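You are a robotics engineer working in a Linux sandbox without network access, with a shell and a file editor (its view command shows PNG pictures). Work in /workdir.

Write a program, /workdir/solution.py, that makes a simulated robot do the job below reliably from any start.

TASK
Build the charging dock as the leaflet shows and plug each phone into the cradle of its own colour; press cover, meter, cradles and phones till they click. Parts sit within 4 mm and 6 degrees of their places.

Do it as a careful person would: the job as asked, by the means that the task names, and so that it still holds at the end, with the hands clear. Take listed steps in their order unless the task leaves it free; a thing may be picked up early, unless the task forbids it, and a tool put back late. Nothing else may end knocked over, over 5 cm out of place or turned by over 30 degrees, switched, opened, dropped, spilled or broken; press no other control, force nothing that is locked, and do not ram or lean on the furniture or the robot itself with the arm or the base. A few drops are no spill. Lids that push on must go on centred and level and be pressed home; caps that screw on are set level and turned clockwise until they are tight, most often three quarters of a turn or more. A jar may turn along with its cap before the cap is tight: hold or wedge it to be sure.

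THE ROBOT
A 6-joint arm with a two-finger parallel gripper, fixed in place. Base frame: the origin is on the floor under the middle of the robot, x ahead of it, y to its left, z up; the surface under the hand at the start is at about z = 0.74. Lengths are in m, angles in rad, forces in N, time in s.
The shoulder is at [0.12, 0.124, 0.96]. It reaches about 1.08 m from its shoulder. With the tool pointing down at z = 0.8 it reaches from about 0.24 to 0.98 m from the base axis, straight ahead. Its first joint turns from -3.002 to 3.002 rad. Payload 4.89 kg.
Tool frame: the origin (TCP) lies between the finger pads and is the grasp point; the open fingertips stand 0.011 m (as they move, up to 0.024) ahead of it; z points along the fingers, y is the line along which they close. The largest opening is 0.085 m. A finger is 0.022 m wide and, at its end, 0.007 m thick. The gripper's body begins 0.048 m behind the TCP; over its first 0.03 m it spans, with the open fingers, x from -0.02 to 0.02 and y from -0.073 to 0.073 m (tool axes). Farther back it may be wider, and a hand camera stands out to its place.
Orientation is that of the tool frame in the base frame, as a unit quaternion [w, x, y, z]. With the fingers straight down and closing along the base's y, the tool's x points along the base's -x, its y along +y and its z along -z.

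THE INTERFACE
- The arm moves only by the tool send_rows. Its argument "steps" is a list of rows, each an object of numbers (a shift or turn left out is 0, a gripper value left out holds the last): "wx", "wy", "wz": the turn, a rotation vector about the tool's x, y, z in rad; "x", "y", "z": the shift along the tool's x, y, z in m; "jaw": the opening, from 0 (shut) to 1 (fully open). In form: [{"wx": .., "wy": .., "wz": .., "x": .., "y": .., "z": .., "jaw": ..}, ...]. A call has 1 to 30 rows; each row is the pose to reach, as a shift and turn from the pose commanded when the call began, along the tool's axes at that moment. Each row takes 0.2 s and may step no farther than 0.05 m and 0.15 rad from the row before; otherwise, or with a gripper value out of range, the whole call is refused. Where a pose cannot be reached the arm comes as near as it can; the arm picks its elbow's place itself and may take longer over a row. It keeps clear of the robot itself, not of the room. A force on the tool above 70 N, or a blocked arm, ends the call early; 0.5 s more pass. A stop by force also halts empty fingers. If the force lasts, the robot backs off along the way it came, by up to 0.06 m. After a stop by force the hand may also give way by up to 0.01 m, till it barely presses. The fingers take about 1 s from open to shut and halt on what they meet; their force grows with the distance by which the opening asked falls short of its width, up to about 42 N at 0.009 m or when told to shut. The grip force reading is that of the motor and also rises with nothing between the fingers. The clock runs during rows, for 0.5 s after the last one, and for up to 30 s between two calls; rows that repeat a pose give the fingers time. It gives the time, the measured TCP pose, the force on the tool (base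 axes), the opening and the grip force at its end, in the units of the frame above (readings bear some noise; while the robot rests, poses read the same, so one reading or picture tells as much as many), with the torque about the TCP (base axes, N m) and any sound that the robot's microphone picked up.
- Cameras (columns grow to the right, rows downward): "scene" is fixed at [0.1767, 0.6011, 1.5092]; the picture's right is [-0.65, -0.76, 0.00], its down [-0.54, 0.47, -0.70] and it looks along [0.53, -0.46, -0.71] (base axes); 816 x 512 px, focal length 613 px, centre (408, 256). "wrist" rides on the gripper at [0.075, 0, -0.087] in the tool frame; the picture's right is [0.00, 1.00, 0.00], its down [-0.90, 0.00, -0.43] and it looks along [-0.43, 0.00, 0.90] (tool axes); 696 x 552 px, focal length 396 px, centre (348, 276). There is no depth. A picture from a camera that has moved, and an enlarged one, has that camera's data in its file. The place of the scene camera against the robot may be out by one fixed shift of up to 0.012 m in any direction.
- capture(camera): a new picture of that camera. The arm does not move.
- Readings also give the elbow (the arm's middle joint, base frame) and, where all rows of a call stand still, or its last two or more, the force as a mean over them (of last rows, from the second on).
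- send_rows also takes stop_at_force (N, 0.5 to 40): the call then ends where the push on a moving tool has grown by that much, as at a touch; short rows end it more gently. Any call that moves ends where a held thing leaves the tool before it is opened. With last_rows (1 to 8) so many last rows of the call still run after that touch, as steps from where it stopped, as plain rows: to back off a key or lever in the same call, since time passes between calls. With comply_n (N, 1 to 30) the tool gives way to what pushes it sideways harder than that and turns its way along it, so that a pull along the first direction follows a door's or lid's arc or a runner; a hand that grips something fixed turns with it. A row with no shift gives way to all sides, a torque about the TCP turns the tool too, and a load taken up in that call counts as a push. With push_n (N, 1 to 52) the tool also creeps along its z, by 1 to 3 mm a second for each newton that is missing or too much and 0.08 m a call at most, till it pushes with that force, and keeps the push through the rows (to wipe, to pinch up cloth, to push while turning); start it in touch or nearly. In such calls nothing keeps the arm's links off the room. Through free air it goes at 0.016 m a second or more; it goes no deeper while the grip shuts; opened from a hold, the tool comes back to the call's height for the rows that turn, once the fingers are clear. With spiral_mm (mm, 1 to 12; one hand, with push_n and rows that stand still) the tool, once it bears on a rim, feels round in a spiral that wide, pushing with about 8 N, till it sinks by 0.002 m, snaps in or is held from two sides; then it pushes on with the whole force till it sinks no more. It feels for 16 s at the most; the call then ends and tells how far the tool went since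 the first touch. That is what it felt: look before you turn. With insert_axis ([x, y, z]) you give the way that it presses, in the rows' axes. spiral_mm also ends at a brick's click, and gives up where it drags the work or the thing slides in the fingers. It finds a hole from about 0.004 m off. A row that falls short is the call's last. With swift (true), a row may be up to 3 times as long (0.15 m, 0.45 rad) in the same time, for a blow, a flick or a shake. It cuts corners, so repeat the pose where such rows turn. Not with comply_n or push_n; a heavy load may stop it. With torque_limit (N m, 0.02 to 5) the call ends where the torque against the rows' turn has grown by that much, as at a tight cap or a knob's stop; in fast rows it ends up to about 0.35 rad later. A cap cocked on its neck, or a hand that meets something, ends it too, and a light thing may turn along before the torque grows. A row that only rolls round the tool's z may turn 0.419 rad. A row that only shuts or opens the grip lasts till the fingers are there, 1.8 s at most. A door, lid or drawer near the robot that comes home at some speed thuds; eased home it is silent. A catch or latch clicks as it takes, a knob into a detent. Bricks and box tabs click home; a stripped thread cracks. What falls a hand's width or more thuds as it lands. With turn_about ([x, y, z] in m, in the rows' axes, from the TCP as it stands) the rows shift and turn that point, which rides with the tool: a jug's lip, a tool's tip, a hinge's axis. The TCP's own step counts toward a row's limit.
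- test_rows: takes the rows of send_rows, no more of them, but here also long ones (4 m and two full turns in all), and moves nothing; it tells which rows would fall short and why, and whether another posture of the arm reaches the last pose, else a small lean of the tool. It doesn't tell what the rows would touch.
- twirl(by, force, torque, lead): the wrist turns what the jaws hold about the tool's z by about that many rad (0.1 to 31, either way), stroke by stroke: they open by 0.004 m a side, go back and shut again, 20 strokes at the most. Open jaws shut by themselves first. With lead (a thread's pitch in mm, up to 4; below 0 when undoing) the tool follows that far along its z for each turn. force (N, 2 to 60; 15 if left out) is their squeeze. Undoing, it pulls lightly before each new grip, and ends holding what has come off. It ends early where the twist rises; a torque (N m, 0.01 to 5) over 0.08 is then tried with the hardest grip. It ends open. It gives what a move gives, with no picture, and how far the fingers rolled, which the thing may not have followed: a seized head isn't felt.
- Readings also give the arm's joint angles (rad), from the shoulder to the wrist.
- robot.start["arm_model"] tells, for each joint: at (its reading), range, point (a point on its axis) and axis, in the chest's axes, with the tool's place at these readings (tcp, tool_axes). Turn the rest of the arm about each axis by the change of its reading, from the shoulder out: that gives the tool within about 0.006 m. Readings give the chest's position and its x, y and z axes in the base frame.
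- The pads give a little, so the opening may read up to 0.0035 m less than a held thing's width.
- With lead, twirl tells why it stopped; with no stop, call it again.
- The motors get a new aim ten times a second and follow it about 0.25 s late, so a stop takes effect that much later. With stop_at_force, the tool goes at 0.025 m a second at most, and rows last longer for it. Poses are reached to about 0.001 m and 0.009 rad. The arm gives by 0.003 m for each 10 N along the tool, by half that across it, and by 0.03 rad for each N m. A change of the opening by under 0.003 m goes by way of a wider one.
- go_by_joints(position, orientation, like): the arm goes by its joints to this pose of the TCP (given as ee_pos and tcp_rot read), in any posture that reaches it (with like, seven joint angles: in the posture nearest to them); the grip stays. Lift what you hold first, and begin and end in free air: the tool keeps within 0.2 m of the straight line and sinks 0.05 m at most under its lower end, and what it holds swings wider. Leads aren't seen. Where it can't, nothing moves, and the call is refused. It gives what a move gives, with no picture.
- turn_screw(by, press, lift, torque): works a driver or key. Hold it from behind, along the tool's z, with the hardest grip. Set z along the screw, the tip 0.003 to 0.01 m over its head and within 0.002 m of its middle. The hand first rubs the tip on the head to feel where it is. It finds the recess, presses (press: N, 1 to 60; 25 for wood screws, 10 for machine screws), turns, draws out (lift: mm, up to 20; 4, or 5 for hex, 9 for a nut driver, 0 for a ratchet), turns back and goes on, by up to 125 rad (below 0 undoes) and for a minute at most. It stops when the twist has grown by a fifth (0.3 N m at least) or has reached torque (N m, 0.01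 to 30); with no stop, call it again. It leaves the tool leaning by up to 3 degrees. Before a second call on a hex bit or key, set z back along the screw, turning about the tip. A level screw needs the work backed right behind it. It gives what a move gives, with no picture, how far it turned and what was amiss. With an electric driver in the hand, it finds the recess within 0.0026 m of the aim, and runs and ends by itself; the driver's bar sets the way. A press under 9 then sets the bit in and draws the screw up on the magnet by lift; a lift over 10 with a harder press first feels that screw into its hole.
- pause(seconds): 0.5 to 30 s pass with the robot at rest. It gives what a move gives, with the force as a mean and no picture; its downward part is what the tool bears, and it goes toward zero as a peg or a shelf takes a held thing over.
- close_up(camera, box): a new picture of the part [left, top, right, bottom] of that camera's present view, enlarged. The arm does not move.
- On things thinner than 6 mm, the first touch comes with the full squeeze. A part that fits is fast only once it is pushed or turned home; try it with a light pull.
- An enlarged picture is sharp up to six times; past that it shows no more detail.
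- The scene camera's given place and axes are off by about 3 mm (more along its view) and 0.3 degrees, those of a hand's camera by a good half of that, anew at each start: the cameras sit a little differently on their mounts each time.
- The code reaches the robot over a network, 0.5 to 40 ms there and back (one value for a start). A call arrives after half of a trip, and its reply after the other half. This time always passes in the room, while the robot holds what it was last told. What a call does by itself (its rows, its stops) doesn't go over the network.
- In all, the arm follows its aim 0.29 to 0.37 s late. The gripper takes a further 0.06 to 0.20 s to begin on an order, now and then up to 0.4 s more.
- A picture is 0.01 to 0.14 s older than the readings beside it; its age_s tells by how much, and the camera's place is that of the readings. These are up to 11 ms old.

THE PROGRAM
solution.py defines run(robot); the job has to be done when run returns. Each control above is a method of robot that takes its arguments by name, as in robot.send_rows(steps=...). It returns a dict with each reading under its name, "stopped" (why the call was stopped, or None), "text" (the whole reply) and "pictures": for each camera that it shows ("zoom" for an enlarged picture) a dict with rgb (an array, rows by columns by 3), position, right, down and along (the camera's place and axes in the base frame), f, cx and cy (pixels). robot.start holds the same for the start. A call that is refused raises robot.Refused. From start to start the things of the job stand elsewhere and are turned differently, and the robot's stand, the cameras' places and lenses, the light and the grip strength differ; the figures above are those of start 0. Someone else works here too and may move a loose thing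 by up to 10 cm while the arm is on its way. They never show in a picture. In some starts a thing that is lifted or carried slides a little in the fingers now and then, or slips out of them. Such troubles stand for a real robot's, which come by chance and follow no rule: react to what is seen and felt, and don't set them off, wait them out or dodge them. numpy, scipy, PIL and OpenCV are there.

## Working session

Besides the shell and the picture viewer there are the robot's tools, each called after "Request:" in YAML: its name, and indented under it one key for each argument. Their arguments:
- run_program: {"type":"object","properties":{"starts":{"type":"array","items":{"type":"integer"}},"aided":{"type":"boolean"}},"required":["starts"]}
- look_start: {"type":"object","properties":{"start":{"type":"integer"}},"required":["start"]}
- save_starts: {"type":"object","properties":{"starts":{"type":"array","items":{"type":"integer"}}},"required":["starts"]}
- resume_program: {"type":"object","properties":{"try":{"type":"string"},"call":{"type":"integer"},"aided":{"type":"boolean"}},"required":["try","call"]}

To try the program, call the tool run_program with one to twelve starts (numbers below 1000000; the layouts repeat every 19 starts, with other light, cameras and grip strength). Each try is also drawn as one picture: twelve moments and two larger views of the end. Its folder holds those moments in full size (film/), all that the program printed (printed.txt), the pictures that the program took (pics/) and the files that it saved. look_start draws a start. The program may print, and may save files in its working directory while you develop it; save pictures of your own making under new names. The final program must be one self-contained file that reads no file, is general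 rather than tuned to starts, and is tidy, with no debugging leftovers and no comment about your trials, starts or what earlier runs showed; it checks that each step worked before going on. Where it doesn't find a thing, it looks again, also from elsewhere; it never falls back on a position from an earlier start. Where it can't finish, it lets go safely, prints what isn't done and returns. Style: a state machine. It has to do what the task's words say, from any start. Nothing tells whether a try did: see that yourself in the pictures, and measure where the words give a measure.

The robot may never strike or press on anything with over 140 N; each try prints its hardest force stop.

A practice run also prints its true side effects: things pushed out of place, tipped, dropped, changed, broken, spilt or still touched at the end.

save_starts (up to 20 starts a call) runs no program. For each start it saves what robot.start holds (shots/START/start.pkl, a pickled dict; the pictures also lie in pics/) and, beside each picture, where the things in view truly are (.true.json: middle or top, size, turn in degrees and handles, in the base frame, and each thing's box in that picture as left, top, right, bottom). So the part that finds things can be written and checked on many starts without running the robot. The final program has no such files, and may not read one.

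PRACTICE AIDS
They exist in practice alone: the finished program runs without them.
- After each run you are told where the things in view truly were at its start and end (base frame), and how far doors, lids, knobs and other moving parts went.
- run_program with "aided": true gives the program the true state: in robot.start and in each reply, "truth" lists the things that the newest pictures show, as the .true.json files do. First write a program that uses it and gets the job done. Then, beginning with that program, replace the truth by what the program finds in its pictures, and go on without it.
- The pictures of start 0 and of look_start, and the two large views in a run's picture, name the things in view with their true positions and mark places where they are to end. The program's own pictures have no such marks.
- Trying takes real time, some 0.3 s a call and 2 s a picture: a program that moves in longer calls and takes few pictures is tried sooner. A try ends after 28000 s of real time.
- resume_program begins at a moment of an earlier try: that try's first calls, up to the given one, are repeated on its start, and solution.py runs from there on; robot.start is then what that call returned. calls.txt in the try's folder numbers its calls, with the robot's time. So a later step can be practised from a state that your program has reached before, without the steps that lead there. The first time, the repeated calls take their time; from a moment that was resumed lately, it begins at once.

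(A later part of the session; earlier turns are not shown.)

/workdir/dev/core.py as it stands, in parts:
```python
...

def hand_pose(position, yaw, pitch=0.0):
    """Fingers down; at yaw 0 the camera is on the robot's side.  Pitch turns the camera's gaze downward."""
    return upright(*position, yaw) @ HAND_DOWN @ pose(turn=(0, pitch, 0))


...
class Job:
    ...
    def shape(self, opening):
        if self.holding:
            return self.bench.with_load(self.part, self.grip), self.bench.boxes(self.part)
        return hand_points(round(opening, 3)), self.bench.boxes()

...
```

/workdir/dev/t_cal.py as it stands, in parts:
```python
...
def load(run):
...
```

View /tmp/ends.png

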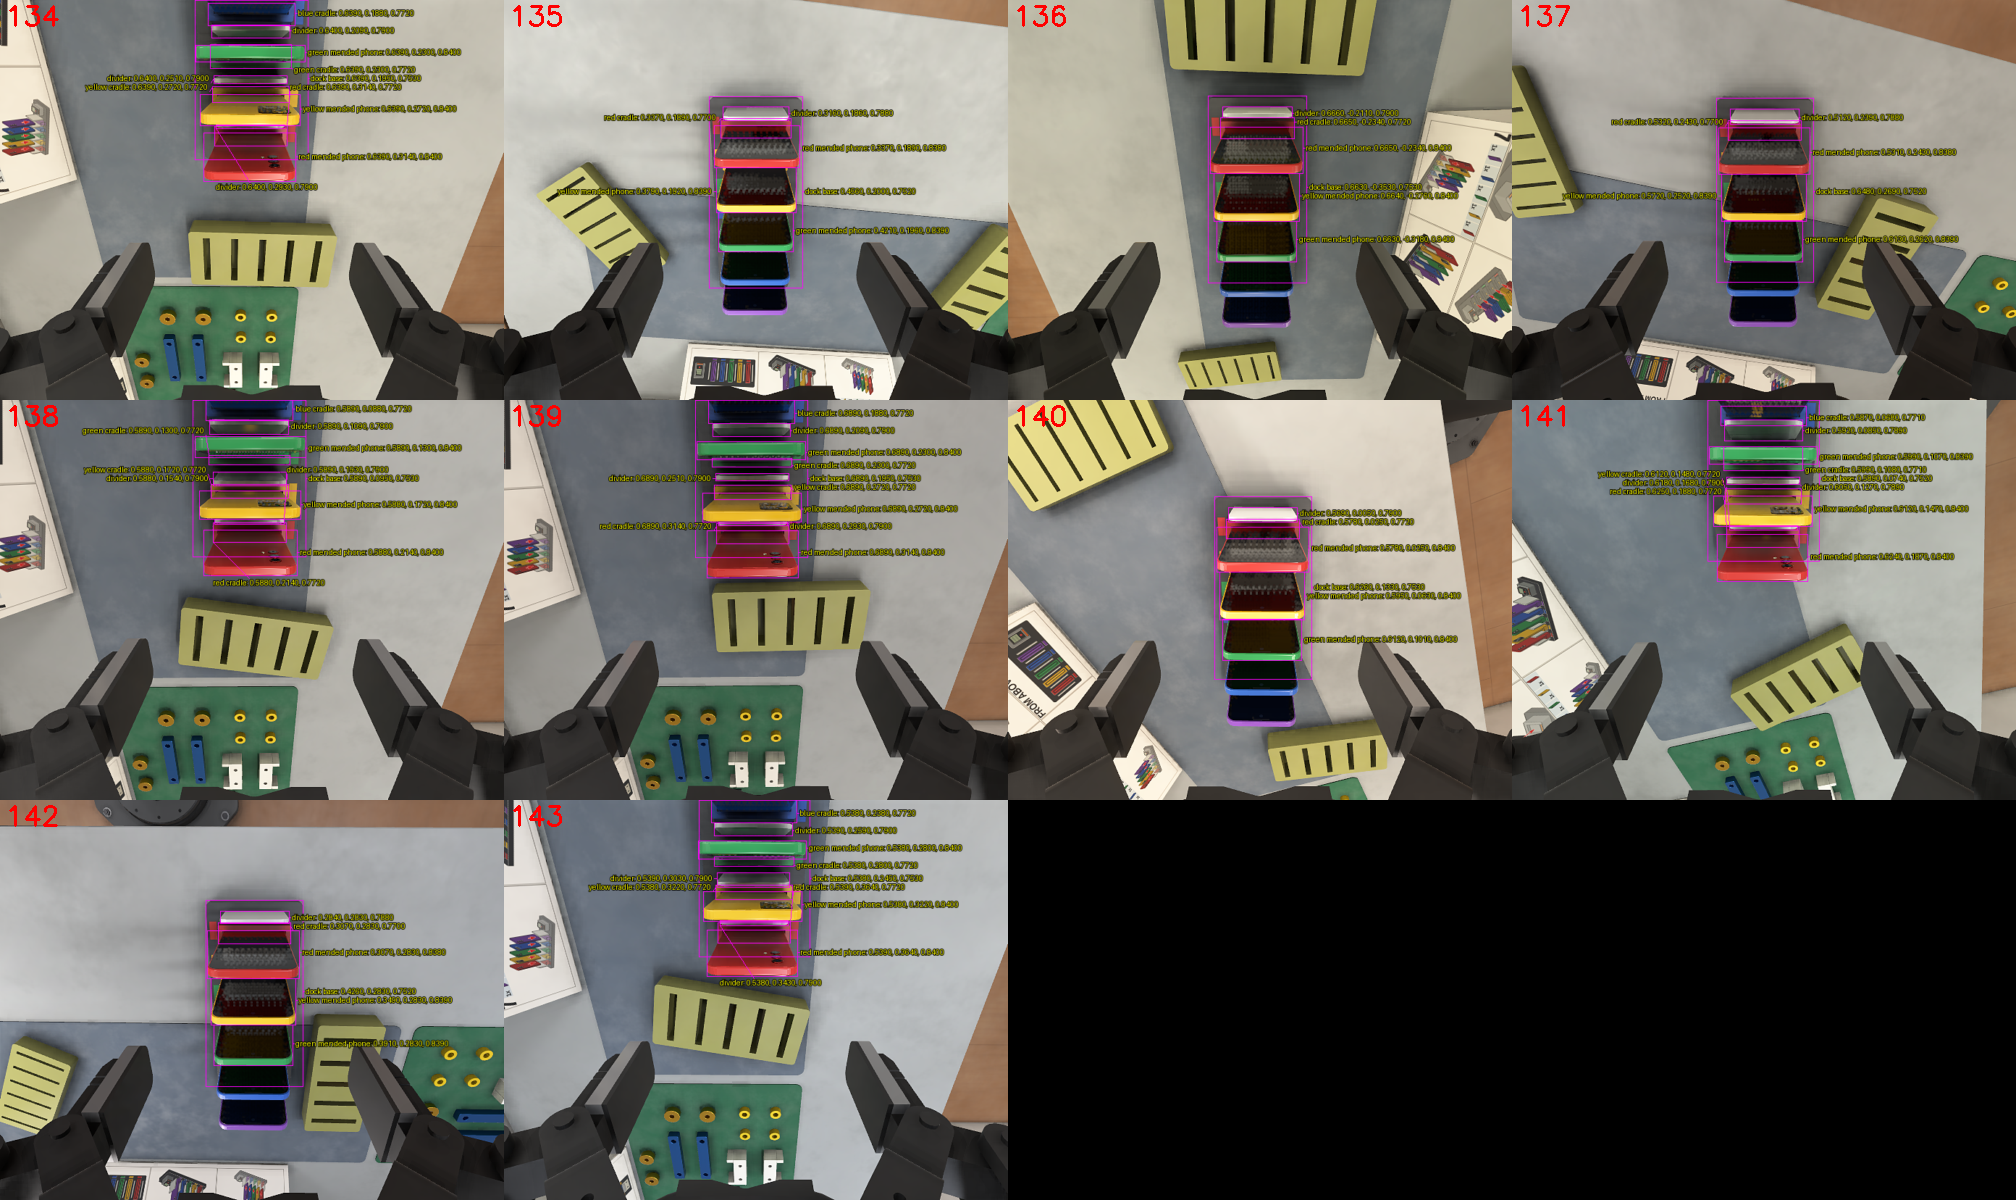

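```bash
cd /workdir/dev; OMP_NUM_THREADS=1 python - <<'E'
import cv2,glob,json,os,numpy as np
ims=[]
for s in (134,138,139,141,143,137):
    im=cv2.imread(sorted(glob.glob(f'../runs/041_start{s}/film/*'))[-1])
    h,w=im.shape[:2]
    im=cv2.resize(im[int(.12*h):int(.87*h),int(.22*w):int(.82*w)],(660,516),interpolation=cv2.INTER_CUBIC)
    cv2.putText(im,str(s),(5,25),0,0.9,(0,0,255),2); ims.append(im)
cv2.imwrite('/tmp/ends2.png',np.vstack([np.hstack(ims[i:i+3]) for i in (0,3)]))
for s in (134,137):
    out=[]
    for f in sorted(glob.glob(f'../runs/041_start{s}/pics/*_wrist.json')):
        p=json.load(open(f)); p=p.get('position',p)
        out.append('%s:%d,%d,%d'%(os.path.basename(f)[:3],*(np.array(p)*1000)))
    print(s,' '.join(out[6:]))
E
```

```text
134 029:811,50,916 038:564,76,938 053:564,75,925 056:573,62,896 064:641,161,937 080:641,162,917 083:664,69,910 085:595,-3,1161 088:663,71,911 096:565,77,961 106:563,76,957 114:562,76,954 116:785,496,894 124:540,146,917 136:536,144,904 139:518,238,912 145:518,238,911 153:564,187,935 164:565,188,930 166:411,257,911 174:564,228,935 187:565,230,927 189:445,353,913 197:564,271,936 209:563,271,927 211:810,253,914 218:561,313,935 231:562,313,926 234:490,-129,954 241:637,199,974 255:636,200,958 257:521,-124,957 265:638,90,973 281:639,87,960 283:554,-121,955 291:637,132,974 304:641,130,955 306:584,-120,959 314:637,175,975 329:641,174,958 331:617,-117,957 338:637,217,973 354:639,215,957 356:648,-116,957 364:637,256,975 379:638,254,959 381:506,501,1019 383:505,501,1019 391:636,70,1107 403:639,71,1042 414:639,69,1036 416:586,498,1019 418:587,498,1021 426:636,114,1107 438:640,114,1044 446:640,115,1039 449:466,501,1019 451:465,502,1020 458:636,152,1106 470:640,153,1043 481:640,153,1039 483:625,496,1021 490:637,195,1108 503:641,198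,1044 517:641,197,1039 528:641,199,1040 530:547,500,1020 537:636,237,1108 550:639,235,1042 559:638,238,1038
137 029:863,412,879 038:658,271,900 052:659,272,889 055:827,-8,909 064:745,368,950 081:746,368,930 083:671,174,909 092:781,221,960 102:778,220,955 110:780,221,952 113:824,377,904 121:677,364,922 133:678,362,916 135:799,291,914 143:639,343,934 155:638,343,925 157:844,-2,910 165:595,332,934 177:598,335,924 179:735,597,878 187:543,368,899 199:545,375,890 201:896,113,912 209:519,315,933 222:517,314,926 224:484,-114,955 232:641,267,973 247:642,266,956 249:514,-104,955 257:601,260,972 271:598,258,954 274:543,-93,954 281:562,246,973 296:559,247,954 298:575,-84,955 306:520,238,971 320:519,240,953 322:604,-72,955 330:477,231,971 344:478,232,955 347:635,-62,956 354:439,223,972 368:440,224,954 370:577,457,1020 372:727,444,1021 378:727,445,1020 385:727,444,1020 392:619,265,1108 404:618,262,1048 413:620,261,1044 415:807,436,1020 423:581,254,1105 435:579,254,1041 443:579,255,1038 445:688,446,1021 453:537,244,1106 464:537,242,1043 473:536,243,1039 475:849,433,1021 482:498,237,1105 495:498,238,1041 501:499,236,1037 503:769,439,1020 510:457,226,1106 523:457,226,1040 531:457,225,1036
```

View /tmp/ends2.png

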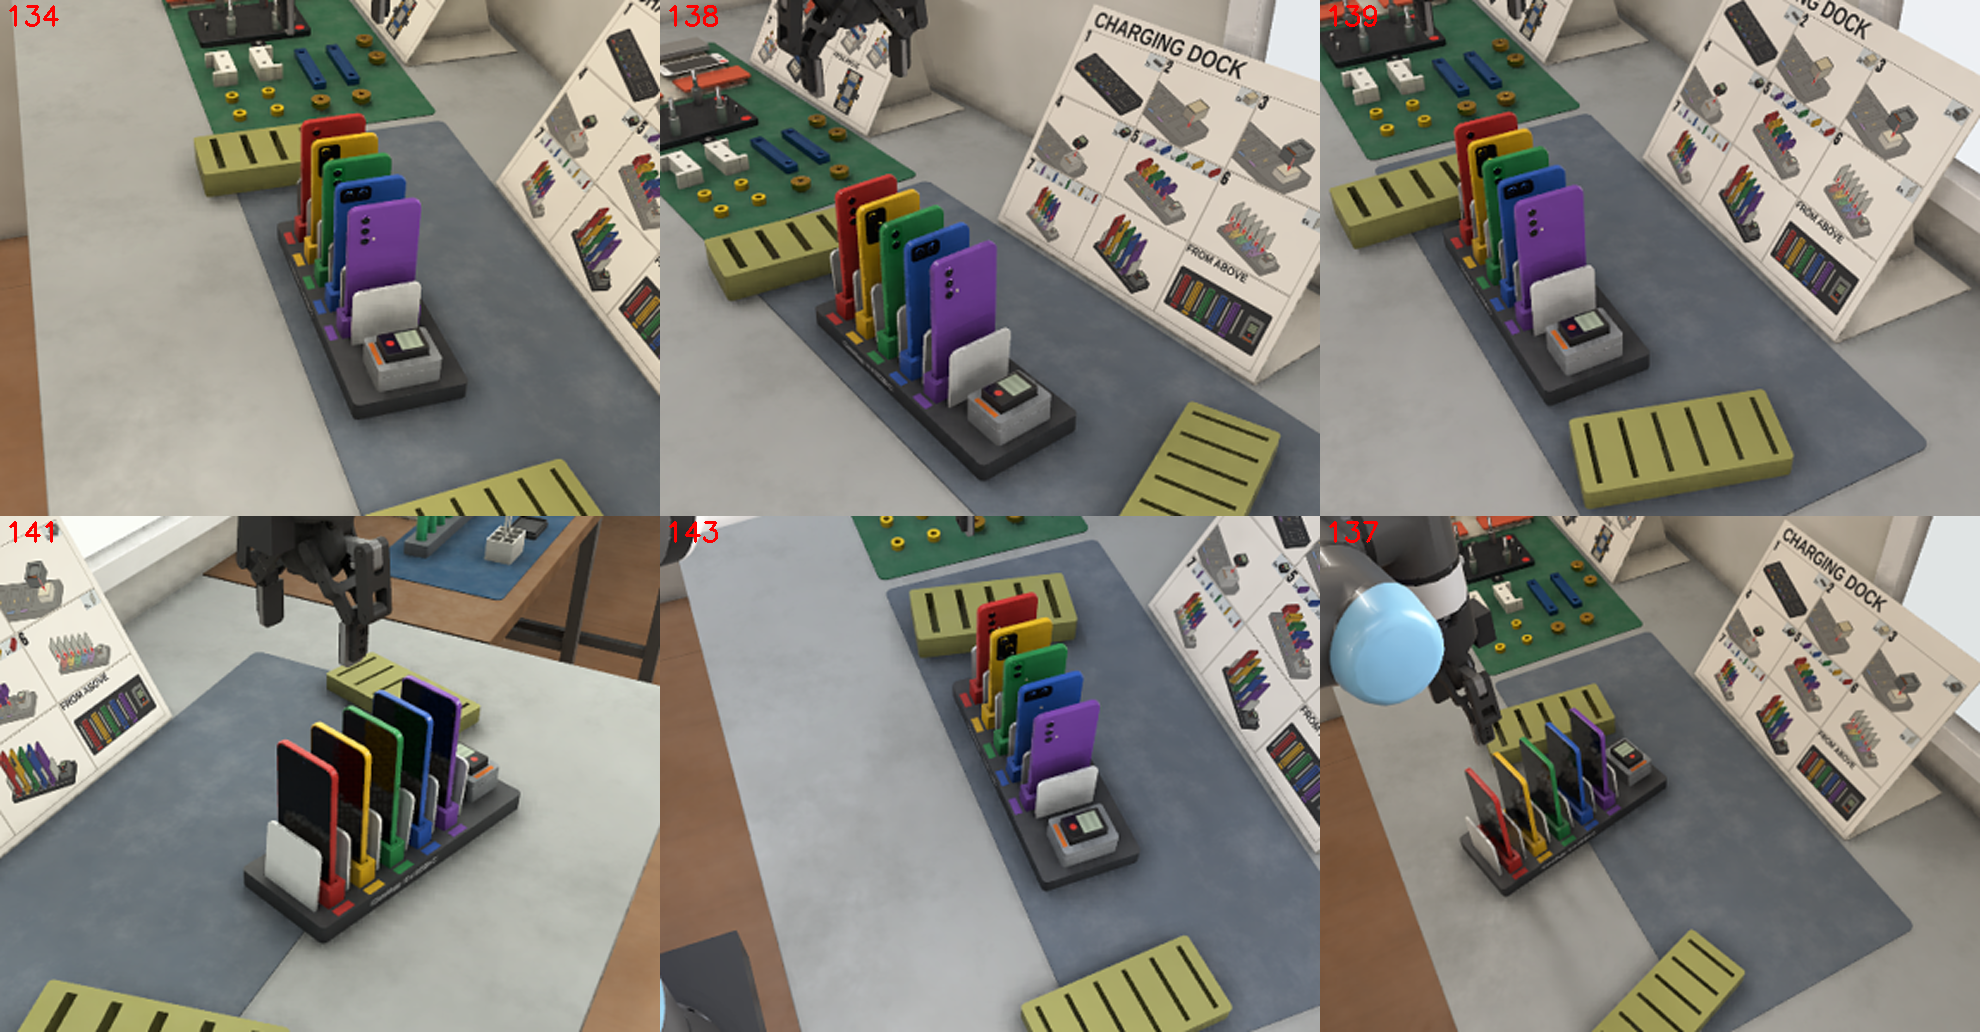

